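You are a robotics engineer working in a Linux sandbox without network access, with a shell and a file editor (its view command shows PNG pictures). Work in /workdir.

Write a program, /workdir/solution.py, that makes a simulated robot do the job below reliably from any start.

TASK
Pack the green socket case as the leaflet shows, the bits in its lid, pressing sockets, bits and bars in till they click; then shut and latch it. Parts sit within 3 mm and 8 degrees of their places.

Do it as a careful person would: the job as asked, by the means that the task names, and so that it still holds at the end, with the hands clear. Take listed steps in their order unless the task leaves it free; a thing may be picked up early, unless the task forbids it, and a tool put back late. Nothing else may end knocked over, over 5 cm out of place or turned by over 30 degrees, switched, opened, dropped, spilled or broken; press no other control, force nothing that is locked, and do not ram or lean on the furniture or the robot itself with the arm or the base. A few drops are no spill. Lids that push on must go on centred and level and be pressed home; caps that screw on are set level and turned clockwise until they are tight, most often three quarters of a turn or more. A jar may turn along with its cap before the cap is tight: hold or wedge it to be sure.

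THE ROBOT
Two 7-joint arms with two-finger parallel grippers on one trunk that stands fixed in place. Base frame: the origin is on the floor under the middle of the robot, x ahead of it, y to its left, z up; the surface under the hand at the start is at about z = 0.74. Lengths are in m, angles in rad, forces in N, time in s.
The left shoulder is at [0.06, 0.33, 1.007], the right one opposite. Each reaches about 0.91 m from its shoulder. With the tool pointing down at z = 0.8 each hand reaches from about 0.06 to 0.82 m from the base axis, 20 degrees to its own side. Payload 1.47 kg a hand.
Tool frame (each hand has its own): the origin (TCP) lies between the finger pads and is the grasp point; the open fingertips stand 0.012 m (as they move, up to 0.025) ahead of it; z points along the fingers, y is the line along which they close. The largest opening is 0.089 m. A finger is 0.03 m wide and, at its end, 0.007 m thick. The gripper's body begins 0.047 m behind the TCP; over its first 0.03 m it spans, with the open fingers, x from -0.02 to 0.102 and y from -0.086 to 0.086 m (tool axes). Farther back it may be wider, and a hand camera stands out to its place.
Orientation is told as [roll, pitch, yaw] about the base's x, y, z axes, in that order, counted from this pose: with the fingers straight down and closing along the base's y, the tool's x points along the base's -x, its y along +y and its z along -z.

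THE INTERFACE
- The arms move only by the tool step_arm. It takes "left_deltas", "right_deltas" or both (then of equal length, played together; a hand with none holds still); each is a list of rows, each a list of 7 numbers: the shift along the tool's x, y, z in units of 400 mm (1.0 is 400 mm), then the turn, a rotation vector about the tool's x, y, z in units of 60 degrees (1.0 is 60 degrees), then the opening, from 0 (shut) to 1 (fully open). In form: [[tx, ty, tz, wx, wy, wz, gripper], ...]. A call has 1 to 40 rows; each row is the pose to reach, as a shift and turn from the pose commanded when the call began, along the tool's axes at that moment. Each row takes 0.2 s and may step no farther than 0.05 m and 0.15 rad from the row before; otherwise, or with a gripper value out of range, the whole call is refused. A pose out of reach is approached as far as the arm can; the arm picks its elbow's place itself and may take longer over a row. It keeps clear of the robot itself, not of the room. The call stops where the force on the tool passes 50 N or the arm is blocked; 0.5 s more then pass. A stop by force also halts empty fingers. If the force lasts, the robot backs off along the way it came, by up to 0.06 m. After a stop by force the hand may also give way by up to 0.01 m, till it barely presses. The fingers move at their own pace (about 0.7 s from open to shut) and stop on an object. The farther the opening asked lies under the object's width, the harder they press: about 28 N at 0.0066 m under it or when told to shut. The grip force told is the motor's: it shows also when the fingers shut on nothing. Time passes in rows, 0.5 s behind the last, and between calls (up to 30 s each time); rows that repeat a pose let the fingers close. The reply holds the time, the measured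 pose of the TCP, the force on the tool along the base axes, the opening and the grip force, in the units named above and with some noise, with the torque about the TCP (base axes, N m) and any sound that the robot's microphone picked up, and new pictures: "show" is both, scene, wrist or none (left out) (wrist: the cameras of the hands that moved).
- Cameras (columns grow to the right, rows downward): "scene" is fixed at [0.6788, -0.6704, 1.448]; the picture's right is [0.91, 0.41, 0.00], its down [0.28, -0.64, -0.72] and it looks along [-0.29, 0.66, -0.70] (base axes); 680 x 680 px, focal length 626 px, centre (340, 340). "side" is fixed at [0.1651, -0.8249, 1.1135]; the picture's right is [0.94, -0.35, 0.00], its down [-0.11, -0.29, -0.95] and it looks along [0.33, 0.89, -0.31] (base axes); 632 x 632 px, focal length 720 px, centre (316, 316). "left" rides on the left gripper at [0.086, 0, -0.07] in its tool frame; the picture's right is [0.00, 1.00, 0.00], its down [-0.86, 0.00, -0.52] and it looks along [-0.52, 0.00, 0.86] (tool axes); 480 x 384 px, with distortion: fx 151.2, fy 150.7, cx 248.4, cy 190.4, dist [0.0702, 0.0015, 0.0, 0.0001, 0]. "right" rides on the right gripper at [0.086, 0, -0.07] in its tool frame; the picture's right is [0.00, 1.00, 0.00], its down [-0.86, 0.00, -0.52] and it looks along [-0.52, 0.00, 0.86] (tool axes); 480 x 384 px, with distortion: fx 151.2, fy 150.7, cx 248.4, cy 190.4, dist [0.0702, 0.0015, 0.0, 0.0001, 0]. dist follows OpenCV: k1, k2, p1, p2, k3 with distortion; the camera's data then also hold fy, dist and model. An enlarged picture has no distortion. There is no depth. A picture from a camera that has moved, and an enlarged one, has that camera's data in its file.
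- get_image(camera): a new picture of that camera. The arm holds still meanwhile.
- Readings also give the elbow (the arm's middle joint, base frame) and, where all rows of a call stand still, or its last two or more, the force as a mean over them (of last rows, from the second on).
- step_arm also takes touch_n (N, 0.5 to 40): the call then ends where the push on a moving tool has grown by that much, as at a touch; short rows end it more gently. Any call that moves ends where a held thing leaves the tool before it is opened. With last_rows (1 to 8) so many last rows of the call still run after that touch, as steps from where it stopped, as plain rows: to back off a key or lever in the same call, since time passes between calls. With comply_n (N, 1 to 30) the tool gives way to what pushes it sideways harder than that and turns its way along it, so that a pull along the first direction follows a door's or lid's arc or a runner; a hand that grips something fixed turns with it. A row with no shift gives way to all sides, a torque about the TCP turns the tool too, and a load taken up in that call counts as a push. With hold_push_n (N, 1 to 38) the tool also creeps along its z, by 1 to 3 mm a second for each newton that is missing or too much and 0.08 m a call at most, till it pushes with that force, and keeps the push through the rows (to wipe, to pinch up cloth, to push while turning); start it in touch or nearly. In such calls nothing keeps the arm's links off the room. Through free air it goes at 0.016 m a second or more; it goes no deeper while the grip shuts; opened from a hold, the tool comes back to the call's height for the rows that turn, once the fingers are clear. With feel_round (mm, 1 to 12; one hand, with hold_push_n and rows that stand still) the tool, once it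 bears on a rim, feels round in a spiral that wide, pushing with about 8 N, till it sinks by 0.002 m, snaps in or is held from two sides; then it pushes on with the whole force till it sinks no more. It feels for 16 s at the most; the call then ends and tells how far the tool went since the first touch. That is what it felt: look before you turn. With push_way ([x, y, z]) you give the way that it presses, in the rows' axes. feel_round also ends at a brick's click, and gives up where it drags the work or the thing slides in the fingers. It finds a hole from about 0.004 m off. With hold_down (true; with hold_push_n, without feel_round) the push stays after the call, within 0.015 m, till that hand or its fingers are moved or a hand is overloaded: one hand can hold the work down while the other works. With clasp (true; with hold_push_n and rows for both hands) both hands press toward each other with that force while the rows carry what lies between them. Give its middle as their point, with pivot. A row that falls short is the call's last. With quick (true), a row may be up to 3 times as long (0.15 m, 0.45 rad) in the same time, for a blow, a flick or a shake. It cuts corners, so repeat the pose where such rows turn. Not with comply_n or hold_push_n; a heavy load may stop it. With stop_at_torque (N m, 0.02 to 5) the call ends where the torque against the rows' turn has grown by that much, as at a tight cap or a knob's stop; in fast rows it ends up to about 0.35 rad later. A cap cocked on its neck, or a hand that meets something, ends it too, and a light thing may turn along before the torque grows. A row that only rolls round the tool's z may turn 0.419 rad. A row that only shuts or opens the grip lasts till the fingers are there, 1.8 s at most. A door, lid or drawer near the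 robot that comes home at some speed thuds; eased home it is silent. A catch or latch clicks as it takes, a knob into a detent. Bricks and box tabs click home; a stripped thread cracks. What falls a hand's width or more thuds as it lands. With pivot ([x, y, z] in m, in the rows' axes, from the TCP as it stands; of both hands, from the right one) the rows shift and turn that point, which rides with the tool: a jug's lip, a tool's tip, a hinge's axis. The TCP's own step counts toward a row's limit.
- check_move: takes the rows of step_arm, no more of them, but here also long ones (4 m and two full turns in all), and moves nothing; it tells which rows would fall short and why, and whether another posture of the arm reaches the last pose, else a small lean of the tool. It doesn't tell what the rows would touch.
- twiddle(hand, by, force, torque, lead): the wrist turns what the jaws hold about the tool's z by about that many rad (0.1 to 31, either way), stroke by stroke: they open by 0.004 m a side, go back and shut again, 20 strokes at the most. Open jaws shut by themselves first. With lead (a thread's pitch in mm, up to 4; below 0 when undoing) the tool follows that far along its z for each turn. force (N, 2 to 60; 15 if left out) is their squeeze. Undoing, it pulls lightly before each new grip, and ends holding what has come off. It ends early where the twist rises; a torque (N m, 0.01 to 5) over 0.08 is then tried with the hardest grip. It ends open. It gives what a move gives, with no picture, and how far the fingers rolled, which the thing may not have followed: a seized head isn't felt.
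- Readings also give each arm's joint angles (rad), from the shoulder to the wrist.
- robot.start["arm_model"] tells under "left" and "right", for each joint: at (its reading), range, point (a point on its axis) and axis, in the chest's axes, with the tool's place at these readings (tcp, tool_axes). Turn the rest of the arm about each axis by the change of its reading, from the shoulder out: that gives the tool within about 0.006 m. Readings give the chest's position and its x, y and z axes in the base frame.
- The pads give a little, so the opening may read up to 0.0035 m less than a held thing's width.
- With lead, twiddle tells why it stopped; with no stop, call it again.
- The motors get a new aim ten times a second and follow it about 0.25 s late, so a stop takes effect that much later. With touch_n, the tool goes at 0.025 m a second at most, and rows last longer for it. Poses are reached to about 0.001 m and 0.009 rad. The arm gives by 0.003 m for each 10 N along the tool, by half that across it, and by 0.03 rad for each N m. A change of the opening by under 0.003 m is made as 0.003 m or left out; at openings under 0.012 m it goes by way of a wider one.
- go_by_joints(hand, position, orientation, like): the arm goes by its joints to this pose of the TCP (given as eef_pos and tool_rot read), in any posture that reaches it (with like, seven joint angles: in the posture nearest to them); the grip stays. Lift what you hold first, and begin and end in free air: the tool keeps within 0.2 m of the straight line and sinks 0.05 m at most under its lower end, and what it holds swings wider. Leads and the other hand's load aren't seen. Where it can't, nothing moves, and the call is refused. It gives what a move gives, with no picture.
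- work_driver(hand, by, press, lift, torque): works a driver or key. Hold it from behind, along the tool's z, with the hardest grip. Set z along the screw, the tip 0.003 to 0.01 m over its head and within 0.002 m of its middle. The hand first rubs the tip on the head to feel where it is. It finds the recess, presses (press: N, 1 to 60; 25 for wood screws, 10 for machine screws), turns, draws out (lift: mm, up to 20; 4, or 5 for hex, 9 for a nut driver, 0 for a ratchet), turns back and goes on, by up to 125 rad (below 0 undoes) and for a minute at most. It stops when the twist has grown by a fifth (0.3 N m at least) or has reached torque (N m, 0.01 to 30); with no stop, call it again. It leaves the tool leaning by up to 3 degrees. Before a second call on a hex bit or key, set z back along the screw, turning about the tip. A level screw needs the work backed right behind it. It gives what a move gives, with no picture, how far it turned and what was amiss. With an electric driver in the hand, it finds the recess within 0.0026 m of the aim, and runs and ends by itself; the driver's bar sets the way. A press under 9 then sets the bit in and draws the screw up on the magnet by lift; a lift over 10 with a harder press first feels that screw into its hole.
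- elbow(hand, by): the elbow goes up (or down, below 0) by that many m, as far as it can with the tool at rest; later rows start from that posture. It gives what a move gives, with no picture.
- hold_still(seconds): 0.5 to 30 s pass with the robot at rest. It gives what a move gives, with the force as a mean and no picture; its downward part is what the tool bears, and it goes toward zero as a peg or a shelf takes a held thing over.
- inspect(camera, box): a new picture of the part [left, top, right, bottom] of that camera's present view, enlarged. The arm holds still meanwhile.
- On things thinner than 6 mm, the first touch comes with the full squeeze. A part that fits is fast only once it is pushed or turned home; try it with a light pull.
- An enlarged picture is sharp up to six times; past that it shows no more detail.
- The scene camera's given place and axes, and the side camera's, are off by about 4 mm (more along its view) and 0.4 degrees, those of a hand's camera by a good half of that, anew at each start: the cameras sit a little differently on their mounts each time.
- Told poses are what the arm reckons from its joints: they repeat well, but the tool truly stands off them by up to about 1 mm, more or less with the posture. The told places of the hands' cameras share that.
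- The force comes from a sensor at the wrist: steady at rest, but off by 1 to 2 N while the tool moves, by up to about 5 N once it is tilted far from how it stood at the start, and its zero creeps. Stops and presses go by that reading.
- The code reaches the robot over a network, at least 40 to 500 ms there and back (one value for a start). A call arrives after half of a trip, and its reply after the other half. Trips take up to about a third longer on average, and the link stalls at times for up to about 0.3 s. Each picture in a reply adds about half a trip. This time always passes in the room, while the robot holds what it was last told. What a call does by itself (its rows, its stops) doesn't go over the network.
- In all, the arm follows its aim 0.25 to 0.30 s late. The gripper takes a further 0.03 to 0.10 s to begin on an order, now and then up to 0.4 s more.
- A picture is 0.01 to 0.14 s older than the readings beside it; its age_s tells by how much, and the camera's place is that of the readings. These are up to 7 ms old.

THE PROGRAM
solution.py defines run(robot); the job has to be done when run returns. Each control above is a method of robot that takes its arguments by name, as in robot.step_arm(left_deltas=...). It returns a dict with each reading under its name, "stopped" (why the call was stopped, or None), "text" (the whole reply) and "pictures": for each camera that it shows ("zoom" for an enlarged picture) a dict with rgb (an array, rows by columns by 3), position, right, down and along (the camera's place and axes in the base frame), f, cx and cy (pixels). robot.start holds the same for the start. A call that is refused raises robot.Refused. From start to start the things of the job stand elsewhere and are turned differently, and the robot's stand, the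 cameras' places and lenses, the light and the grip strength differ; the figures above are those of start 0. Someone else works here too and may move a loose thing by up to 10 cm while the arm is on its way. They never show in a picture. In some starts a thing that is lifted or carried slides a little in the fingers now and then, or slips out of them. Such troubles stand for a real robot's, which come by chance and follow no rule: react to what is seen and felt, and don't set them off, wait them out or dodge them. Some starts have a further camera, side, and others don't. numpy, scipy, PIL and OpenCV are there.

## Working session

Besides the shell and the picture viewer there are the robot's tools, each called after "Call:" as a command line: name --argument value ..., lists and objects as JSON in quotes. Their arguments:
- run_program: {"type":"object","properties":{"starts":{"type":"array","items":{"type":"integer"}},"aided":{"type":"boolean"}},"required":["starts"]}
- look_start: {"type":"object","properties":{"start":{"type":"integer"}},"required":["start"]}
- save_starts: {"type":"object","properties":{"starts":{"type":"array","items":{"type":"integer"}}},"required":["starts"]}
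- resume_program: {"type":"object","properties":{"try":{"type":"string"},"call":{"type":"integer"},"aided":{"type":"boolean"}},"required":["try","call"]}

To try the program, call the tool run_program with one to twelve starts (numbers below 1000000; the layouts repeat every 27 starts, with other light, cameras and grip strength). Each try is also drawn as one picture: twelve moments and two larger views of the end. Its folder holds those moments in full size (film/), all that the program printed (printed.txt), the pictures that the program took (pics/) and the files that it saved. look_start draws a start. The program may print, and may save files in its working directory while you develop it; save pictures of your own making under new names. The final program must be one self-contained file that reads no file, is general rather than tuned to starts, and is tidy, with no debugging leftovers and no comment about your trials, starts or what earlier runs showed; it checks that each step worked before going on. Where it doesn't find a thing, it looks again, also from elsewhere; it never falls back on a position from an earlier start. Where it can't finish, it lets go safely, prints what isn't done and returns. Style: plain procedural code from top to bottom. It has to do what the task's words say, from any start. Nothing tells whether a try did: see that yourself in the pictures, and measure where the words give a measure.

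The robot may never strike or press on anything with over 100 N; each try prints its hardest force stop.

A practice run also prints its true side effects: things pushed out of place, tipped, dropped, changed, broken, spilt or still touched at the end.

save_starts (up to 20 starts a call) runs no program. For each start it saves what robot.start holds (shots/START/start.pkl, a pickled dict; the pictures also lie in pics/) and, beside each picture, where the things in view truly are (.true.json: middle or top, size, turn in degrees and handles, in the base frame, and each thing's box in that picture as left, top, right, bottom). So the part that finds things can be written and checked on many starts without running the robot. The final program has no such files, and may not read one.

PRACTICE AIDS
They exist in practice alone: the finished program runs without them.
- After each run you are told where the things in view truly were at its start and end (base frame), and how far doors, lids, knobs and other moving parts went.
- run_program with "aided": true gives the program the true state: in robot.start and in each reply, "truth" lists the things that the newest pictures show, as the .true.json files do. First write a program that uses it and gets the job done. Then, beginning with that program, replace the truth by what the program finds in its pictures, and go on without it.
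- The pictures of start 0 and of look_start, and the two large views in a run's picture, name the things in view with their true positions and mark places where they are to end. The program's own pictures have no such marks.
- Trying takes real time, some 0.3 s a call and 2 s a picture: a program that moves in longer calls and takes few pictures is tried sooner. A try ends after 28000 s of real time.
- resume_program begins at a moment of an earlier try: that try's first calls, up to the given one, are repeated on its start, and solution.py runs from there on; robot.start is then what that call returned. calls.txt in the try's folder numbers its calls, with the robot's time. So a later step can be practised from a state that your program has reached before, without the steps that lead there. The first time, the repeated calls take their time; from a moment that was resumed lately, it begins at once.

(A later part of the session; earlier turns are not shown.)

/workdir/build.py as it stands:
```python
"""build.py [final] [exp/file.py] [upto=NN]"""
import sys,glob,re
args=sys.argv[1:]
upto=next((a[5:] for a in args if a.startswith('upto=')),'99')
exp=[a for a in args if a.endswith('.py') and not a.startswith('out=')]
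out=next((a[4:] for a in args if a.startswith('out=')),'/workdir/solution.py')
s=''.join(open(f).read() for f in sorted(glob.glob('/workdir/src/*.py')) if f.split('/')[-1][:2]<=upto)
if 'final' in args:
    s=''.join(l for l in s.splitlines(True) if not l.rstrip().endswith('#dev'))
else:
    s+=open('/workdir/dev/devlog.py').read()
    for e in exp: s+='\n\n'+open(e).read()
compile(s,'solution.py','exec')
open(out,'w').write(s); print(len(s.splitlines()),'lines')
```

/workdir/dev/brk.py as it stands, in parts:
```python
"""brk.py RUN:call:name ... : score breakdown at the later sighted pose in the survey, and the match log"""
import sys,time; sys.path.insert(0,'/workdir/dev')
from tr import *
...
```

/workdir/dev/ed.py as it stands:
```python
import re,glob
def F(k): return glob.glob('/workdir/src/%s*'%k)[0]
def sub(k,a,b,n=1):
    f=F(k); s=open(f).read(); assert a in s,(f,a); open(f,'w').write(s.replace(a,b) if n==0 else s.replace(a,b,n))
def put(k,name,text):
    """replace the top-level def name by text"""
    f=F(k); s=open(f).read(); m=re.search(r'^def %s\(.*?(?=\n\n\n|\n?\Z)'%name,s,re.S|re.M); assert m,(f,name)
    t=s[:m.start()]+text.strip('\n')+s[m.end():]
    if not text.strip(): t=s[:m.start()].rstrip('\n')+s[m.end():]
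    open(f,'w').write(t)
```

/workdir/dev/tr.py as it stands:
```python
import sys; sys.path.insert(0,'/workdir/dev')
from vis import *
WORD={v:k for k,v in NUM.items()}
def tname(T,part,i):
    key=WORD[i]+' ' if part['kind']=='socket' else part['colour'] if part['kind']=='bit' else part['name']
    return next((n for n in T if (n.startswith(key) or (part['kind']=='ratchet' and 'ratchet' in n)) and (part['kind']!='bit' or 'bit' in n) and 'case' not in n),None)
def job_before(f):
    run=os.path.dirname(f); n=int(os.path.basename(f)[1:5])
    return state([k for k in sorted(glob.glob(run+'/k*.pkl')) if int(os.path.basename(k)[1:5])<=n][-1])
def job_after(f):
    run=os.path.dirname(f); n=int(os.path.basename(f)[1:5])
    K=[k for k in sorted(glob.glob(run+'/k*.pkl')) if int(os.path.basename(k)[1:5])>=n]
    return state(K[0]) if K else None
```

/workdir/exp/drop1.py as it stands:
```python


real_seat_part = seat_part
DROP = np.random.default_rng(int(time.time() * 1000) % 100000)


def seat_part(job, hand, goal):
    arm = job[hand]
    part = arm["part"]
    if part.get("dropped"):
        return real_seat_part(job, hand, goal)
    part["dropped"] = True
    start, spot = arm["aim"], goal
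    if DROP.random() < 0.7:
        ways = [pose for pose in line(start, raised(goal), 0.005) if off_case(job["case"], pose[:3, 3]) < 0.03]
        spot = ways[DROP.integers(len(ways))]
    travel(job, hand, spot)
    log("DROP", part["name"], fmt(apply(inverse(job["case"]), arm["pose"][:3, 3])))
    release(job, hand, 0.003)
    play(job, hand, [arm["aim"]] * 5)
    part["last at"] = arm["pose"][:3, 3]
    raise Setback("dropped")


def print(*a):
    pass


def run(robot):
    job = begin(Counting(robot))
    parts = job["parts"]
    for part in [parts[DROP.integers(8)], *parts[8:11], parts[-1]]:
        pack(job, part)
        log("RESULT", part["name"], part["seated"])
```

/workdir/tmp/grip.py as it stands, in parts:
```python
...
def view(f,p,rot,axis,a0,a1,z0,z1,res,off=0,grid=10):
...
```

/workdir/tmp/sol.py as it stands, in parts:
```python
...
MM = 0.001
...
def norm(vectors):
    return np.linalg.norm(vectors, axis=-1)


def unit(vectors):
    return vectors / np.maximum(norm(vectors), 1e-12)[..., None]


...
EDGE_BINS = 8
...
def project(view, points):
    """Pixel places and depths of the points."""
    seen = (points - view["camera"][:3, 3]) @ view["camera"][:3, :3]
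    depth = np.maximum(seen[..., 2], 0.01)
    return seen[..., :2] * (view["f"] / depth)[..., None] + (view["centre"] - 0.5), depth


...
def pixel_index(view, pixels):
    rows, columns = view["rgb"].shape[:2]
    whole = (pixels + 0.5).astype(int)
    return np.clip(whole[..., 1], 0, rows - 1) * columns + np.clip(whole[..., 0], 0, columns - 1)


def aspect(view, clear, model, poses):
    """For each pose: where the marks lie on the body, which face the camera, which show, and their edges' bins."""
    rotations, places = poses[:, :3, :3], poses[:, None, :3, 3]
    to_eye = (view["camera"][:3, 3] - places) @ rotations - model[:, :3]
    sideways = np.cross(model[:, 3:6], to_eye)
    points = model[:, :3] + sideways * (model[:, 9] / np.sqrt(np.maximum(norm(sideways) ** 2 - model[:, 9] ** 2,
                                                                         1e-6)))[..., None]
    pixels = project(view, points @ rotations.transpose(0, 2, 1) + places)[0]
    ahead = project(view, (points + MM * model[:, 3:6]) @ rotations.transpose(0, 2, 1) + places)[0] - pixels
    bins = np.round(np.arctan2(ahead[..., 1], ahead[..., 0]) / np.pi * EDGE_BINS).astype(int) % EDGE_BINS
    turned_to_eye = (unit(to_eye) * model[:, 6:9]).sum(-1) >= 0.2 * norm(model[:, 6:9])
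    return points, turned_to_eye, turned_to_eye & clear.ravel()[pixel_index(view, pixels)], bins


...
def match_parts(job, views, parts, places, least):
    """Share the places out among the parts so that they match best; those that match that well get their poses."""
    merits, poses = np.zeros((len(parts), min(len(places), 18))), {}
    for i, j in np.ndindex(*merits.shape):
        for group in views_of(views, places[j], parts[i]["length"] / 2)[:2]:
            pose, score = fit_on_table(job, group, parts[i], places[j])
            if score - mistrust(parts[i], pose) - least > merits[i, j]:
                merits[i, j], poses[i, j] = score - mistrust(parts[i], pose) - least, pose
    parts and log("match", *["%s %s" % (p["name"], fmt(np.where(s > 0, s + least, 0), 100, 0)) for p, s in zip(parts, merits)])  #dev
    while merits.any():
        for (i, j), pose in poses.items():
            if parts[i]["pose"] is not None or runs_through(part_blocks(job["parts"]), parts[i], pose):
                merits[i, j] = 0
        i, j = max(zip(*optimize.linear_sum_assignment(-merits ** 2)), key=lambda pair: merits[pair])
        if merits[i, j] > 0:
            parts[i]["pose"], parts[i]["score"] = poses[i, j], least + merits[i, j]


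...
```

```bash
cd /workdir && M=1 timeout 560 python3 dev/brk.py 225:46:"long bar" 144:307:"short bar" 217:157:"19 mm" 154:574:"19 mm"; timeout 300 python3 dev/sv.py 225:46:"long bar" 217:157:"19 mm" 154:574:"19 mm"
```

```text
225:46:long bar 2 0.71 off 0.9 1 cast [1.06 1.   0.93] +edge 0.48(14.4) -dark 0.12(3.0) -cloth 0.00(3.0) -shell 0.06(3.0) -edge 0.25(2.0)
225:46:long bar 1 0.37 off 2.4 2 cast [1.06 1.   0.93] +edge 0.46(11.1) -dark 0.09(2.0) -cloth 0.00(2.0) -shell 0.25(2.0) -edge 0.33(1.8)
match 19 mm socket (0 0 64 0 0 0) long bar (69 0 0 0 69 0) short bar (70 58 0 0 0 0) white bit (56 0 0 71 0 0)
match long bar (0 69 0 0)
match long bar (0 47 44 41 44 0 39 69 0 0)
144:307:short bar 2 0.61 off 1.3 1 cast [1.01 1.   0.92] +edge 0.57(15.8) +dark 1.00(0.6) -dark 0.18(2.8) -cloth 0.00(2.8) -shell 0.00(2.8) -edge 0.22(3.0)
match 14 mm socket (57 0 0 53 0 60) 19 mm socket (0 63 0 53 0 0) long bar (0 0 0 0 53 0) short bar (0 0 61 64 66 0) blue bit (66 0 0 56 0 0) white bit (57 0 0 71 60 55)
217:157:19 mm 1 0.45 off 3.3 90 cast [0.97 1.   0.96] +edge 0.43(5.7) +white 0.84(0.9) -cloth 0.00(2.0) -shell 0.00(2.0)
match 19 mm socket (0 0 0 0 0 0) long bar (0 72 57 0 0 0) short bar (61 55 71 0 0 0) white bit (0 0 0 70 0 0)
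match 19 mm socket (0 0 0 0 0 0)
match 19 mm socket (45 0 0 42 44 42 0 48)
154:574:19 mm 2 0.53 off 2.2 90 cast [1.05 1.   0.91] +edge 0.48(7.0) +white 0.91(0.9) -cloth 0.00(2.0) -shell 0.00(2.0)
match 10 mm socket (0 61 0 0 0 0 0 65 0) 13 mm socket (0 0 59 53 0 0 0 63 0) 19 mm socket (0 0 0 52 0 0 0 0 0) long bar (52 0 0 0 64 0 0 0 0) short bar (0 0 0 0 55 60 0 0 0) ratchet (72 0 0 0 0 0 0 0 0) red bit (0 71 56 0 0 0 55 60 0) green bit (0 56 70 0 0 0 55 60 0) white bit (0 63 56 53 0 52 69 6
match 19 mm socket (0 0 0 52 0 0 48 0 0)
match 19 mm socket (0 42 0 52 41 0 48 38 0 39 0 0 0 46 0)
```

View /workdir/tmp/s1.png

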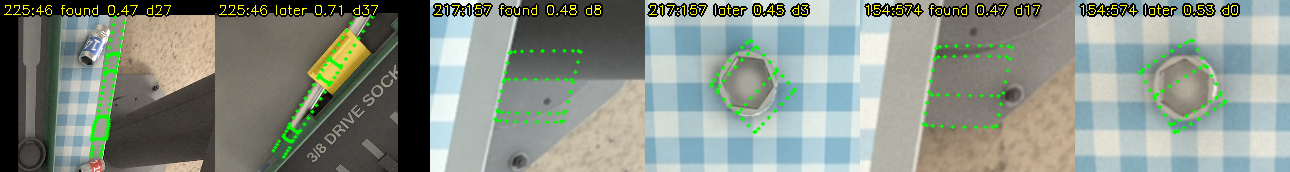

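```bash
cd /workdir && cat > tmp/e7.py <<'E'
import sys; sys.path.insert(0,'/workdir/dev')
from ed import *
put('35','aspect','''def aspect(view, clear, model, poses):
    """For each pose: where the marks lie on the body, which face the camera, which show, and their edges' bins."""
    rotations, places, radii = poses[:, :3, :3], poses[:, None, :3, 3], model[:, 9]
    to_eye = (view["camera"][:3, 3] - places) @ rotations - model[:, :3]
    sideways = np.cross(model[:, 3:6], to_eye)
    points = model[:, :3] + sideways * (radii / np.sqrt(np.maximum(norm(sideways) ** 2 - radii ** 2, 1e-6)))[..., None]
    pixels = project(view, points @ rotations.transpose(0, 2, 1) + places)[0]
    ahead = project(view, (points + MM * model[:, 3:6]) @ rotations.transpose(0, 2, 1) + places)[0] - pixels
    bins = np.round(np.arctan2(ahead[..., 1], ahead[..., 0]) / np.pi * EDGE_BINS).astype(int) % EDGE_BINS
    facing = (unit(to_eye) * model[:, 6:9]).sum(-1) >= 0.2 * norm(model[:, 6:9])
    facing &= norm(sideways) >= 2 * np.abs(radii)
    return points, facing, facing & clear.ravel()[pixel_index(view, pixels)], bins
''')
sub('45','''        i, j = max(zip(*optimize.linear_sum_assignment(-merits ** 2)), key=lambda pair: merits[pair])
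''','''        pairs = zip(*optimize.linear_sum_assignment(-merits ** 2))
        i, j = max(pairs, key=lambda pair: merits[pair] * parts[pair[0]]["length"])
''')
E
python3 tmp/e7.py; M=1 timeout 560 python3 dev/brk.py 217:157:"19 mm" 154:574:"19 mm" | cut -c1-200; python3 build.py && python3 dev/check.py; python3 build.py exp/drop1.py
```

```text
217:157:19 mm 1 0.54 off 0.3 0 cast [0.97 1.   0.96] -cloth 0.00(2.0) -shell 0.00(2.0) +edge 0.70(2.2)
match 19 mm socket (54 0 0 0 0 0) long bar (0 72 57 0 0 0) short bar (61 55 71 0 0 0) white bit (0 0 0 70 0 0)
154:574:19 mm 2 0.57 off 1.3 0 cast [1.05 1.   0.91] -cloth 0.00(3.0) -shell 0.00(3.0) +edge 0.69(2.8)
match 10 mm socket (0 61 0 0 0 0 0 65 0) 13 mm socket (0 0 59 53 0 0 0 63 0) 19 mm socket (0 0 0 57 0 0 0 0 0) long bar (52 0 0 0 64 0 0 0 0) short bar (0 0 0 0 55 60 0 0 0) ratchet (72 0 0 0 0 0 0 0 
2351 lines
checked
2387 lines
```

Call:
run_program --starts '[226,227,228]' --aided true

```text
start 226: the program ran to its end; ended at 1575 s after 1026 calls; force stops 1, the hardest at 50 N; side effects: none; picture: runs/031_start226/film.png
truly, at the start (base frame, m): green socket case middle [0.505, 0.076, 0.753], turned -93.0 degrees; large ratchet middle [0.643, -0.387, 0.753], turned 86.0 degrees; ten millimetre socket middle [0.656, 0.341, 0.748], turned -88.0 degrees; eleven millimetre socket middle [0.606, 0.314, 0.749], turned -85.0 degrees; twelve millimetre socket middle [0.387, 0.077, 0.749], turned -44.0 degrees; thirteen millimetre socket middle [0.384, -0.006, 0.75], turned -142.0 degrees; fourteen millimetre socket middle [0.446, 0.298, 0.75], turned -29.0 degrees; fifteen millimetre socket middle [0.647, 0.262, 0.751], turned 93.0 degrees; seventeen millimetre socket middle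 [0.562, 0.274, 0.752], turned -85.0 degrees; nineteen millimetre socket middle [0.518, 0.314, 0.755], turned -88.0 degrees; red bit socket middle [0.378, -0.335, 0.749], turned -107.0 degrees; orange bit socket middle [0.675, -0.117, 0.749], turned 104.0 degrees; yellow bit socket middle [0.581, -0.194, 0.749], turned 105.0 degrees; green bit socket middle [0.572, -0.286, 0.749], turned 66.0 degrees; blue bit socket middle [0.42, -0.119, 0.749], turned 160.0 degrees; purple bit socket middle [0.42, -0.194, 0.749], turned 137.0 degrees
truly, at the end (base frame, m): green socket case middle [0.505, 0.075, 0.753], turned -93.0 degrees; large ratchet middle [0.459, 0.071, 0.759], turned -93.0 degrees; ten millimetre socket middle [0.656, 0.341, 0.748], turned -88.0 degrees; eleven millimetre socket middle [0.606, 0.314, 0.749], turned -85.0 degrees; twelve millimetre socket middle [0.387, 0.077, 0.749], turned -44.0 degrees; thirteen millimetre socket middle [0.384, -0.006, 0.75], turned -142.0 degrees; fourteen millimetre socket middle [0.446, 0.298, 0.75], turned -29.0 degrees; fifteen millimetre socket middle [0.647, 0.262, 0.751], turned 93.0 degrees; seventeen millimetre socket middle [0.551, -0.002, 0.76], turned 125.0 degrees; nineteen millimetre socket middle [0.518, 0.314, 0.755], turned -88.0 degrees; red bit socket middle [0.378, -0.335, 0.749], turned -107.0 degrees; orange bit socket middle [0.675, -0.117, 0.749], turned 104.0 degrees; yellow bit socket middle [0.581, -0.194, 0.749], turned 105.0 degrees; green bit socket middle [0.572, -0.286, 0.749], turned 66.0 degrees; blue bit socket middle [0.42, -0.119, 0.749], turned 160.0 degrees; purple bit socket middle [0.42, -0.194, 0.749], turned 137.0 degrees

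start 227: the program ran to its end; ended at 1209 s after 726 calls; force stops 0; side effects: none; picture: runs/031_start227/film.png
truly, at the start (base frame, m): green socket case middle [0.496, -0.053, 0.753], turned -92.0 degrees; large ratchet middle [0.671, -0.342, 0.753], turned 90.0 degrees; ten millimetre socket middle [0.813, 0.093, 0.748], turned -111.0 degrees; eleven millimetre socket middle [0.613, 0.131, 0.749], turned -157.0 degrees; twelve millimetre socket middle [0.797, -0.019, 0.749], turned 102.0 degrees; thirteen millimetre socket middle [0.458, 0.158, 0.75], turned 115.0 degrees; fourteen millimetre socket middle [0.659, 0.117, 0.75], turned 86.0 degrees; fifteen millimetre socket middle [0.485, 0.33, 0.751], turned 142.0 degrees; seventeen millimetre socket middle [0.387, 0.31, 0.752], turned 119.0 degrees; nineteen millimetre socket middle [0.422, 0.231, 0.755], turned -99.0 degrees; red bit socket middle [0.381, -0.105, 0.749], turned -21.0 degrees; orange bit socket middle [0.52, -0.299, 0.749], turned -57.0 degrees; yellow bit socket middle [0.411, -0.239, 0.749], turned 103.0 degrees; green bit socket middle [0.603, -0.246, 0.749], turned 31.0 degrees; blue bit socket middle [0.413, -0.304, 0.749], turned 141.0 degrees; purple bit socket middle [0.542, -0.234, 0.749], turned -1.0 degrees
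truly, at the end (base frame, m): green socket case middle [0.488, -0.056, 0.753], turned -96.0 degrees; large ratchet middle [0.443, -0.058, 0.759], turned -95.0 degrees; ten millimetre socket middle [0.813, 0.093, 0.748], turned -111.0 degrees; eleven millimetre socket middle [0.544, 0.018, 0.76], turned -92.0 degrees; twelve millimetre socket middle [0.797, -0.019, 0.749], turned 102.0 degrees; thirteen millimetre socket middle [0.458, 0.158, 0.75], turned 115.0 degrees; fourteen millimetre socket middle [0.659, 0.117, 0.75], turned 86.0 degrees; fifteen millimetre socket middle [0.485, 0.33, 0.751], turned 142.0 degrees; seventeen millimetre socket middle [0.387, 0.31, 0.752], turned 119.0 degrees; nineteen millimetre socket middle [0.422, 0.231, 0.755], turned -99.0 degrees; red bit socket middle [0.381, -0.105, 0.749], turned -21.0 degrees; orange bit socket middle [0.52, -0.299, 0.749], turned -57.0 degrees; yellow bit socket middle [0.411, -0.239, 0.749], turned 103.0 degrees; green bit socket middle [0.603, -0.246, 0.749], turned 32.0 degrees; blue bit socket middle [0.413, -0.304, 0.749], turned 141.0 degrees; purple bit socket middle [0.542, -0.234, 0.749], turned -1.0 degrees

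start 228: the program ran to its end; ended at 1542 s after 1049 calls; force stops 0; side effects: none; picture: runs/031_start228/film.png
truly, at the start (base frame, m): green socket case middle [0.412, 0.048, 0.753], turned -92.0 degrees; large ratchet middle [0.556, -0.198, 0.753], turned -83.0 degrees; ten millimetre socket middle [0.34, 0.383, 0.748], turned -174.0 degrees; eleven millimetre socket middle [0.59, 0.304, 0.749], turned -132.0 degrees; twelve millimetre socket middle [0.367, 0.227, 0.749], turned 161.0 degrees; thirteen millimetre socket middle [0.316, 0.263, 0.75], turned -20.0 degrees; fourteen millimetre socket middle [0.596, 0.244, 0.75], turned 30.0 degrees; fifteen millimetre socket middle [0.654, 0.212, 0.751], turned -48.0 degrees; seventeen millimetre socket middle [0.493, 0.223, 0.752], turned 38.0 degrees; nineteen millimetre socket middle [0.43, 0.229, 0.755], turned 7.0 degrees; red bit socket middle [0.458, -0.151, 0.749], turned -102.0 degrees; orange bit socket middle [0.388, -0.126, 0.749], turned 80.0 degrees; yellow bit socket middle [0.292, 0.06, 0.749], turned 19.0 degrees; green bit socket middle [0.322, -0.178, 0.749], turned -157.0 degrees; blue bit socket middle [0.381, -0.301, 0.749], turned 49.0 degrees; purple bit socket middle [0.514, -0.358, 0.749], turned -58.0 degrees
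truly, at the end (base frame, m): green socket case middle [0.411, 0.048, 0.753], turned -92.0 degrees; large ratchet middle [0.442, -0.037, 0.771], turned -91.0 degrees; ten millimetre socket middle [0.34, 0.383, 0.748], turned -174.0 degrees; eleven millimetre socket middle [0.59, 0.304, 0.749], turned -132.0 degrees; twelve millimetre socket middle [0.367, 0.227, 0.749], turned 161.0 degrees; thirteen millimetre socket middle [0.46, 0.065, 0.76], turned 155.0 degrees; fourteen millimetre socket middle [0.596, 0.244, 0.75], turned 30.0 degrees; fifteen millimetre socket middle [0.654, 0.212, 0.751], turned -48.0 degrees; seventeen millimetre socket middle [0.493, 0.223, 0.752], turned 38.0 degrees; nineteen millimetre socket middle [0.43, 0.229, 0.755], turned 7.0 degrees; red bit socket middle [0.458, -0.151, 0.749], turned -102.0 degrees; orange bit socket middle [0.388, -0.126, 0.749], turned 80.0 degrees; yellow bit socket middle [0.292, 0.06, 0.749], turned 19.0 degrees; green bit socket middle [0.322, -0.178, 0.749], turned -157.0 degrees; blue bit socket middle [0.381, -0.301, 0.749], turned 49.0 degrees; purple bit socket middle [0.514, -0.358, 0.749], turned -58.0 degrees
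```

```bash
cd /workdir; for s in 226 227 228; do echo "== $s"; grep -E "DROP|RESULT|!!!!!|search|sight |--- |survey|pull" runs/031_start$s/log.txt | cut -c1-130; done
```

```text
== 226
[ 104] survey (507.8 77.2 740.0) []
[ 105] --- move 17 mm socket left (0 55) cost 3.3 (568.0 256.0 755.0)
[ 123] sight 17 mm socket (-0.8 -2.5 0.0) 0.5 deg 0.70
[ 140] --- move 17 mm socket left (0 0) cost 0.0 seat
[ 145] sight 17 mm socket (0.3 0.4 0.0) 0.0 deg 0.75
[ 151] DROP 17 mm socket (47.8 -74.9 94.9)
[ 153] !!!!! dropped
[ 253] survey (507.7 76.9 740.0) ['17 mm socket']
[ 274] search 17 mm socket (78 -56 20) (51 -71 26) 0.71
[ 274] --- move 17 mm socket left (0 0) cost 2.3 seat
[ 284] sight 17 mm socket (-0.6 -1.5 -0.2) 0.7 deg 0.72 close
[ 291] pull 0.6000000000000001
[ 333] RESULT 17 mm socket True
[ 333] --- move long bar left (0 1) cost 0.2 seat
[ 338] sight long bar (-1.7 -1.2 0.0) 0.0 deg 0.72
[ 346] DROP long bar (-3.3 87.7 95.9)
[ 348] !!!!! dropped
[ 449] survey (507.8 77.1 740.0) []
[ 501] search long bar (-41 93 20) (8 101 26) 0.73
[ 501] --- move long bar left (0 11) cost 0.4 seat
[ 531] sight long bar (1.4 -2.7 0.3) 1.5 deg 0.74 close
[ 540] pull 0.8
[ 565] RESULT long bar True
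[ 565] --- move short bar left (-0 3) cost 0.0 seat
[ 569] sight short bar (1.7 -0.5 0.0) 0.1 deg 0.70
[ 577] DROP short bar (-3.9 -87.2 95.0)
[ 579] !!!!! dropped
[ 657] survey (507.7 77.2 740.0) []
[ 685] search short bar (15 -112 20) (-4 -83 15) 0.69
[ 686] --- move short bar left (-0 56) cost 5.6 (504.0 -128.0 747.4)
[ 702] sight short bar (1.6 0.0 1.6) 3.2 deg 0.69 close
[ 714] pull 0.7
[ 725] --- move short bar left (-0 4) cost 0.0 seat
[ 730] sight short bar (-1.1 -2.1 0.0) 0.0 deg 0.73
[ 760] RESULT short bar True
[ 760] --- move ratchet right (0 0) cost 0.5 seat
[ 768] sight ratchet (1.9 0.3 0.0) 0.1 deg 0.73
[ 778] DROP ratchet (-47.5 3.6 95.2)
[ 780] !!!!! dropped
[ 844] survey (507.9 76.6 740.0) ['ratchet']
[ 899] search ratchet (-27 70 20) (-5 41 30) 0.57
[ 954] search ratchet (-27 -70 20) (-48 -6 19) 0.82
[ 980] sight ratchet (0.9 0.8 -0.8) 0.6 deg 0.85 close
[ 981] --- move ratchet right (12 1) cost 6.5 (488.0 -192.0 753.0)
[1003] sight ratchet (0.8 -0.9 2.5) 0.4 deg 0.80 close
[1014] pull 2.8000000000000003
[1025] --- move ratchet left (0 0) cost 0.0 seat
[1034] sight ratchet (-0.2 -1.6 0.0) 0.1 deg 0.83
[1058] RESULT ratchet True
[1058] --- move white bit right (0 0) cost 0.2 seat
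[1066] sight white bit (0.6 0.0 0.0) 1.6 deg 0.64
[1075] DROP white bit (139.1 -128.5 95.5)
[1077] !!!!! dropped
[1139] survey (508.0 77.1 740.0) []
[1153] search white bit (141 -112 20) (109 -107 25) 0.64
[1161] --- move white bit right (-0 -35) cost 7.2 (600.0 -112.0 748.6)
[1172] sight white bit (0.0 0.0 -0.1) 13.8 deg 0.00
[1179] sight white bit (-0.5 15.0 -14.6) 74.5 deg 0.58 close
[1194] sight white bit (-0.9 -9.1 -1.1) 86.4 deg 0.57 close
[1199] --- move white bit left (0 25) cost 8.6 (568.0 -128.0 765.0)
[1212] sight white bit (0.0 -3.7 24.1) 19.2 deg 0.63 close
[1216] --- move white bit left (-0 -35) cost 4.5 (600.0 -112.0 748.6)
[1226] sight white bit (2.6 14.7 -24.6) 107.4 deg 0.57 close
[1242] sight white bit (0.3 -20.8 6.2) 74.4 deg 0.60 close
[1247] --- move white bit right (0 0) cost 9.0 (600.0 -112.0 765.0)
[1258] sight white bit (-6.8 -1.8 7.9) 23.3 deg 0.58 close
[1266] --- move white bit right (0 0) cost 7.8 (600.0 -112.0 765.0)
[1272] sight white bit (0.0 0.0 -14.3) 96.5 deg 0.00
[1278] sight white bit (3.5 5.2 2.2) 11.7 deg 0.61 close
[1285] --- move white bit right (0 0) cost 7.5 (600.0 -112.0 765.0)
[1296] sight white bit (5.9 -6.2 -12.7) 15.4 deg 0.57 close
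[1300] --- move white bit right (0 -35) cost 6.7 (600.0 -112.0 748.6)
[1306] sight white bit (8.0 4.1 12.5) 0.3 deg 0.06
[1313] sight white bit (-2.9 -0.3 -0.4) 14.5 deg 0.55 close
[1322] --- move white bit left (0 0) cost 9.7 (600.0 -112.0 765.0)
[1338] sight white bit (2.9 2.4 15.6) 18.0 deg 0.56 close
[1342] --- move white bit right (0 -35) cost 6.1 (536.0 -128.0 748.6)
[1354] sight white bit (0.3 -1.8 -3.0) 5.5 deg 0.56 close
[1361] !!!!! the fingers did not close on the white bit
[1416] survey (508.1 76.7 740.0) []
[1429] search white bit (141 -112 20) (108 -106 28) 0.62
[1436] search white bit (78 -112 20) (46 -78 42) 0.70
[1438] --- move white bit right (0 -35) cost 4.9 (536.0 -128.0 748.6)
[1450] sight white bit (-2.8 -1.6 2.5) 18.0 deg 0.69 close
[1455] --- move white bit left (-0 -35) cost 4.5 (552.0 -128.0 748.6)
[1467] sight white bit (2.5 4.4 -1.2) 22.0 deg 0.68 close
[1472] --- move white bit left (-0 -35) cost 4.2 (552.0 -128.0 748.6)
[1482] sight white bit (3.5 -0.7 3.7) 13.0 deg 0.70 close
[1487] --- move white bit right (0 -35) cost 4.3 (536.0 -128.0 748.6)
[1497] sight white bit (-0.2 -1.3 -2.8) 5.9 deg 0.70 close
[1503] !!!!! the fingers did not close on the white bit
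[1559] survey (507.8 76.7 740.0) []
[1570] search white bit (141 -112 20) (109 -107 29) 0.65
[1577] search white bit (78 -112 20) (49 -79 43) 0.68
[1585] search white bit (204 -112 20) (163 -75 11) 0.55
[1593] search white bit (141 -56 20) (162 -49 15) 0.68
[1594] --- move white bit left (1 0) cost 4.8 (536.0 -128.0 748.6)
[1604] sight white bit (-1.6 -8.8 5.4) 74.7 deg 0.71 close
[1609] --- move white bit right (-0 -35) cost 4.5 (600.0 -112.0 748.6)
[1616] sight white bit (-20.0 0.0 -11.3) 91.7 deg 0.00
[1625] sight white bit (0.9 7.5 -4.7) 73.2 deg 0.64 close
[1629] --- move white bit left (-1 -0) cost 4.8 (536.0 -128.0 748.6)
[1642] sight white bit (0.2 -8.6 16.2) 73.9 deg 0.71 close
[1646] --- move white bit right (0 55) cost 4.4 (600.0 -112.0 748.6)
[1657] sight white bit (-1.5 11.1 -21.4) 90.9 deg 0.67 close
[1661] --- move white bit left (0 36) cost 5.6 (600.0 -112.0 748.6)
[1671] sight white bit (3.4 -1.0 4.8) 13.7 deg 0.64 close
[1674] --- move white bit left (3 0) cost 4.8 (536.0 -128.0 748.6)
[1683] sight white bit (-1.9 -9.7 7.6) 77.5 deg 0.73 close
[1688] --- move white bit right (0 55) cost 4.6 (600.0 -112.0 748.6)
[1694] sight white bit (-20.0 0.0 -13.8) 86.9 deg 0.00
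[1701] sight white bit (-0.6 7.8 -8.3) 76.4 deg 0.66 close
[1706] --- move white bit left (2 25) cost 4.8 (536.0 -128.0 748.6)
[1716] sight white bit (0.5 -10.4 17.4) 102.2 deg 0.68 close
[1720] --- move white bit left (-0 55) cost 4.6 (600.0 -112.0 748.6)
[1732] sight white bit (1.4 12.1 -18.8) 100.2 deg 0.69 close
[1735] --- move white bit left (-0 -0) cost 4.8 (536.0 -128.0 748.6)
[1746] sight white bit (-1.5 -8.6 6.4) 72.9 deg 0.70 close
[1749] RESULT white bit False
== 227
[ 108] survey (498.6 -54.5 740.0) []
[ 109] --- move 11 mm socket left (-0 55) cost 5.7 (520.0 128.0 755.0)
[ 131] sight 11 mm socket (-0.1 -0.2 0.0) 0.6 deg 0.72
[ 149] --- move 11 mm socket left (0 0) cost 0.0 seat
[ 153] sight 11 mm socket (0.0 0.9 0.0) 0.0 deg 0.68
[ 159] DROP 11 mm socket (33.9 122.5 94.9)
[ 162] !!!!! dropped
[ 267] survey (499.0 -54.4 740.0) ['11 mm socket']
[ 290] search 11 mm socket (15 112 20) (23 124 18) 0.64
[ 292] --- move 11 mm socket left (0 34) cost 5.0 (520.0 128.0 755.0)
[ 309] sight 11 mm socket (-0.1 1.0 0.8) 1.1 deg 0.62 close
[ 323] pull 3.7
[ 331] --- move 11 mm socket left (-0 -13) cost 6.2 (520.0 128.0 755.0)
[ 343] sight 11 mm socket (1.4 -2.5 -0.1) 1.8 deg 0.63 close
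[ 360] pull 4.1
[ 369] --- move 11 mm socket left (-0 33) cost 7.4 (520.0 128.0 755.0)
[ 383] sight 11 mm socket (-2.3 -4.6 -3.9) 25.2 deg 0.66 close
[ 394] sight 11 mm socket (-0.4 -0.1 -1.4) 2.9 deg 0.66 close
[ 398] --- drag 11 mm socket left (-1.9 -19.9) cost 4.6
[ 412] --- move 11 mm socket left (-0 35) cost 8.3 (520.0 128.0 749.0)
[ 423] sight 11 mm socket (1.3 10.9 1.4) 1.1 deg 0.76 close
[ 435] sight 11 mm socket (-0.1 0.0 -1.4) 0.6 deg 0.76 close
[ 438] --- drag 11 mm socket left (-5.6 -10.6) cost 2.6
[ 452] --- move 11 mm socket left (0 -34) cost 8.2 (520.0 128.0 749.0)
[ 464] sight 11 mm socket (4.3 3.1 0.3) 3.0 deg 0.72 close
[ 471] --- move 11 mm socket left (0 22) cost 8.3 (520.0 128.0 749.0)
[ 481] sight 11 mm socket (-0.9 0.4 -0.7) 1.0 deg 0.74 close
[ 487] pull 0.3
[ 500] --- move 11 mm socket left (-0 -35) cost 3.4 (520.0 128.0 755.0)
[ 504] sight 11 mm socket (1.7 0.8 0.0) 0.1 deg 0.67
[ 522] --- move 11 mm socket left (0 0) cost 0.0 seat
[ 527] sight 11 mm socket (0.5 -0.8 0.0) 0.0 deg 0.70
[ 567] RESULT 11 mm socket True
[ 567] --- move long bar left (-0 1) cost 0.2 seat
[ 572] sight long bar (-0.3 -0.0 0.0) 0.1 deg 0.68
[ 580] DROP long bar (21.9 90.3 94.7)
[ 582] !!!!! dropped
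[ 712] survey (489.8 -57.5 740.0) []
[ 760] search long bar (39 93 20) (32 85 24) 0.75
[ 761] --- move long bar left (0 45) cost 3.4 (584.0 192.0 747.2)
[ 793] sight long bar (1.9 2.0 -0.5) 0.9 deg 0.69 close
[ 804] pull 0.8
[ 815] --- move long bar left (0 1) cost 0.0 seat
[ 820] sight long bar (0.6 -1.6 0.0) 0.6 deg 0.73
[ 849] RESULT long bar True
[ 849] --- move short bar right (-0 3) cost 0.1 seat
[ 857] sight short bar (0.6 1.4 0.0) 0.2 deg 0.68
[ 865] DROP short bar (24.8 -120.9 95.0)
[ 867] !!!!! dropped
[ 933] survey (490.4 -57.5 740.0) []
[ 965] search short bar (15 -112 20) (54 -109 25) 0.71
[ 966] --- move short bar right (18 24) cost 5.0 (584.0 -352.0 747.4)
[ 988] sight short bar (-0.2 -0.1 -1.0) 0.7 deg 0.71 close
[1000] pull 0.30000000000000004
[1013] --- move short bar right (0 -4) cost 0.1 seat
[1017] sight short bar (-0.5 0.4 0.0) 0.4 deg 0.64
[1041] RESULT short bar True
[1041] --- move ratchet right (0 0) cost 0.5 seat
[1044] sight ratchet (-0.3 2.5 0.0) 0.3 deg 0.80
[1053] DROP ratchet (54.9 -110.0 93.5)
[1055] !!!!! dropped
[1127] survey (490.9 -57.7 740.0) ['ratchet']
[1171] search ratchet (78 -70 20) (52 -113 37) 0.83
[1198] sight ratchet (-0.3 -0.1 0.5) 0.5 deg 0.84 close
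[1200] --- move ratchet right (12 -6) cost 7.3 (584.0 -352.0 753.0)
[1221] sight ratchet (0.3 0.3 -0.8) 0.2 deg 0.84 close
[1234] pull 2.8000000000000003
[1244] --- move ratchet right (0 0) cost 0.1 seat
[1246] sight ratchet (0.2 0.8 0.0) 0.4 deg 0.74
[1271] RESULT ratchet True
[1271] --- move white bit right (0 0) cost 0.4 seat
[1276] sight white bit (0.6 2.6 0.0) 1.1 deg 0.62
[1285] DROP white bit (128.8 -145.6 93.8)
[1287] !!!!! dropped
[1346] survey (490.4 -57.8 740.0) []
[1347] --- move white bit right (0 0) cost 4.8 (584.0 -352.0 748.6)
[1358] sight white bit (-0.4 1.7 0.0) 3.1 deg 0.64
[1371] --- move white bit right (0 0) cost 0.3 seat
[1374] sight white bit (1.4 1.0 0.0) 3.1 deg 0.67
[1417] RESULT white bit True
== 228
[  97] survey (414.1 48.7 740.0) []
[  99] --- move 13 mm socket right (0 55) cost 6.1 (392.0 304.0 755.0)
[ 119] sight 13 mm socket (-2.1 -1.2 0.0) 1.0 deg 0.77
[ 136] --- move 13 mm socket left (0 0) cost 0.0 seat
[ 144] sight 13 mm socket (1.7 9.6 -5.5) 90.0 deg 0.00
[ 147] sight 13 mm socket (-7.4 19.1 -5.5) 90.0 deg 0.00 close
[ 147] !!!!! the 13 mm socket is not where it was
[ 234] survey (414.3 48.3 740.0) []
[ 234] --- move 13 mm socket left (0 0) cost 0.0 seat
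[ 251] sight 13 mm socket (-1.4 -0.4 0.0) 0.0 deg 0.77
[ 257] DROP 13 mm socket (34.8 50.5 95.0)
[ 259] !!!!! dropped
[ 382] survey (414.4 49.3 740.0) ['13 mm socket']
[ 404] search 13 mm socket (15 56 20) (15 56 15) 0.80
[ 406] --- move 13 mm socket right (0 -34) cost 3.6 (392.0 304.0 755.0)
[ 422] sight 13 mm socket (1.5 -0.7 0.5) 1.9 deg 0.80 close
[ 430] pull 0.8999999999999999
[ 442] --- move 13 mm socket left (0 0) cost 0.0 seat
[ 446] sight 13 mm socket (-0.5 0.3 0.0) 0.0 deg 0.73
[ 484] RESULT 13 mm socket True
[ 485] --- move long bar left (0 1) cost 0.0 seat
[ 489] sight long bar (-1.4 -2.0 0.0) 0.7 deg 0.61
[ 497] DROP long bar (-3.6 52.6 95.9)
[ 499] !!!!! dropped
[ 580] survey (414.1 49.2 740.0) []
[ 641] search long bar (-41 93 20) (-5 48 14) 0.71
[ 642] --- move long bar left (-0 0) cost 0.2 seat
[ 671] sight long bar (-0.4 -2.9 2.4) 0.7 deg 0.66 close
[ 681] pull 0.8
[ 697] RESULT long bar True
[ 697] --- move short bar right (0 -4) cost 0.0 seat
[ 706] sight short bar (-1.4 1.3 0.0) 3.8 deg 0.59
[ 714] DROP short bar (16.0 -121.8 95.6)
[ 716] !!!!! dropped
[ 788] survey (413.7 48.9 740.0) []
[ 819] search short bar (15 -112 20) (43 -115 26) 0.72
[ 819] --- move short bar left (-0 -23) cost 2.5 seat
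[ 837] sight short bar (0.1 -2.4 -1.3) 1.9 deg 0.73 close
[ 842] --- move short bar left (-0 41) cost 5.0 (424.0 -224.0 747.4)
[ 856] sight short bar (0.8 2.4 1.0) 0.7 deg 0.73 close
[ 866] pull 0.4
[ 876] --- move short bar left (0 -3) cost 0.0 seat
[ 879] sight short bar (1.3 -0.4 0.0) 0.9 deg 0.68
[ 909] RESULT short bar True
[ 909] --- move ratchet right (0 0) cost 0.0 seat
[ 915] sight ratchet (0.3 -0.4 0.0) 0.1 deg 0.79
[ 922] DROP ratchet (19.2 -76.9 95.3)
[ 924] !!!!! dropped
[1002] survey (413.5 50.0 740.0) ['ratchet']
[1058] search ratchet (-27 -70 20) (27 -85 34) 0.70
[1058] --- move ratchet left (-0 5) cost 0.7 seat
[1086] sight ratchet (1.3 -0.5 -1.4) 0.9 deg 0.68 close
[1096] !!!!! the fingers did not close on the ratchet
[1098] --- move ratchet left (-0 -6) cost 0.4 seat
[1116] sight ratchet (-0.1 -2.2 -2.1) 3.1 deg 0.73 close
[1125] !!!!! the fingers did not close on the ratchet
[1126] --- move ratchet left (-0 -9) cost 2.2 seat
[1138] sight ratchet (-0.7 -0.0 1.3) 1.2 deg 0.73 close
[1148] !!!!! the fingers did not close on the ratchet
[1150] --- move ratchet left (-0 8) cost 2.2 seat
[1166] sight ratchet (-0.3 2.5 1.6) 2.9 deg 0.70 close
[1175] !!!!! the fingers did not close on the ratchet
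[1177] --- move ratchet right (0 20) cost 4.4 (520.0 -224.0 753.0)
[1195] sight ratchet (1.1 -1.5 -1.7) 3.3 deg 0.74 close
[1204] !!!!! the fingers did not close on the ratchet
[1206] --- move ratchet left (-0 34) cost 4.8 (520.0 -224.0 753.0)
[1223] sight ratchet (-0.5 2.1 1.7) 3.3 deg 0.71 close
[1234] !!!!! the fingers did not close on the ratchet
[1235] RESULT ratchet False
[1236] --- move white bit right (0 0) cost 0.0 seat
[1241] sight white bit (-0.8 1.1 0.0) 2.1 deg 0.62
[1249] DROP white bit (158.7 -105.6 94.6)
[1251] !!!!! dropped
[1318] survey (413.2 49.5 740.0) ['ratchet']
[1338] search white bit (141 -112 20) (158 -89 12) 0.66
[1339] --- move white bit left (-0 -35) cost 6.2 (552.0 -160.0 748.6)
[1344] sight white bit (-20.0 0.0 -3.1) 70.4 deg 0.00
[1351] sight white bit (1.0 -0.2 2.8) 49.6 deg 0.63 close
[1355] --- move white bit left (0 7) cost 5.2 (552.0 -160.0 748.6)
[1365] sight white bit (0.6 2.5 -5.6) 28.8 deg 0.64 close
[1367] --- move white bit right (0 -1) cost 5.7 (552.0 -160.0 748.6)
[1378] sight white bit (-0.8 -9.6 21.7) 101.5 deg 0.64 close
[1383] --- move white bit left (0 -35) cost 4.5 (552.0 -160.0 748.6)
[1395] sight white bit (1.7 8.8 -16.5) 72.0 deg 0.67 close
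[1399] --- move white bit left (0 6) cost 5.5 (552.0 -160.0 748.6)
[1407] sight white bit (-0.1 -0.0 1.1) 2.2 deg 0.67 close
[1415] !!!!! the fingers did not close on the white bit
[1478] survey (413.4 48.7 740.0) ['ratchet']
[1497] search white bit (141 -112 20) (145 -107 10) 0.61
[1506] sight white bit (1.2 2.2 -1.2) 28.1 deg 0.62 close
[1510] --- move white bit left (0 -35) cost 14.6 (552.0 -160.0 748.6)
[1517] sight white bit (0.0 0.0 16.6) 141.4 deg 0.00
[1523] sight white bit (10.0 20.3 3.4) 105.1 deg 0.65 close
[1528] --- move white bit right (-10 -24) cost 7.8 (552.0 -160.0 748.6)
[1540] sight white bit (-1.3 -2.4 2.9) 14.2 deg 0.66 close
[1544] --- move white bit left (-0 10) cost 6.5 (552.0 -160.0 748.6)
[1555] sight white bit (0.1 3.0 2.5) 13.3 deg 0.67 close
[1558] --- move white bit left (-0 -3) cost 6.0 (552.0 -160.0 748.6)
[1564] sight white bit (-0.6 0.3 0.1) 2.5 deg 0.66 close
[1569] !!!!! the fingers did not close on the white bit
[1636] survey (413.5 50.1 740.0) ['ratchet']
[1638] --- move white bit left (-0 55) cost 4.4 (552.0 -160.0 748.6)
[1657] sight white bit (0.9 13.1 -16.4) 90.0 deg 0.24 close
[1657] !!!!! the white bit is not where it was
[1718] survey (413.3 49.5 740.0) ['ratchet']
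[1736] search white bit (141 -112 20) (146 -107 9) 0.64
[1746] sight white bit (7.0 22.5 2.8) 114.4 deg 0.66 close
[1749] --- move white bit left (10 32) cost 7.8 (552.0 -160.0 748.6)
[1760] sight white bit (0.5 1.8 -2.6) 3.6 deg 0.65 close
[1767] pull 0.6000000000000001
[1779] --- move white bit right (0 0) cost 0.0 seat
[1784] sight white bit (-3.8 0.8 0.0) 1.7 deg 0.73
[1816] RESULT white bit True
```

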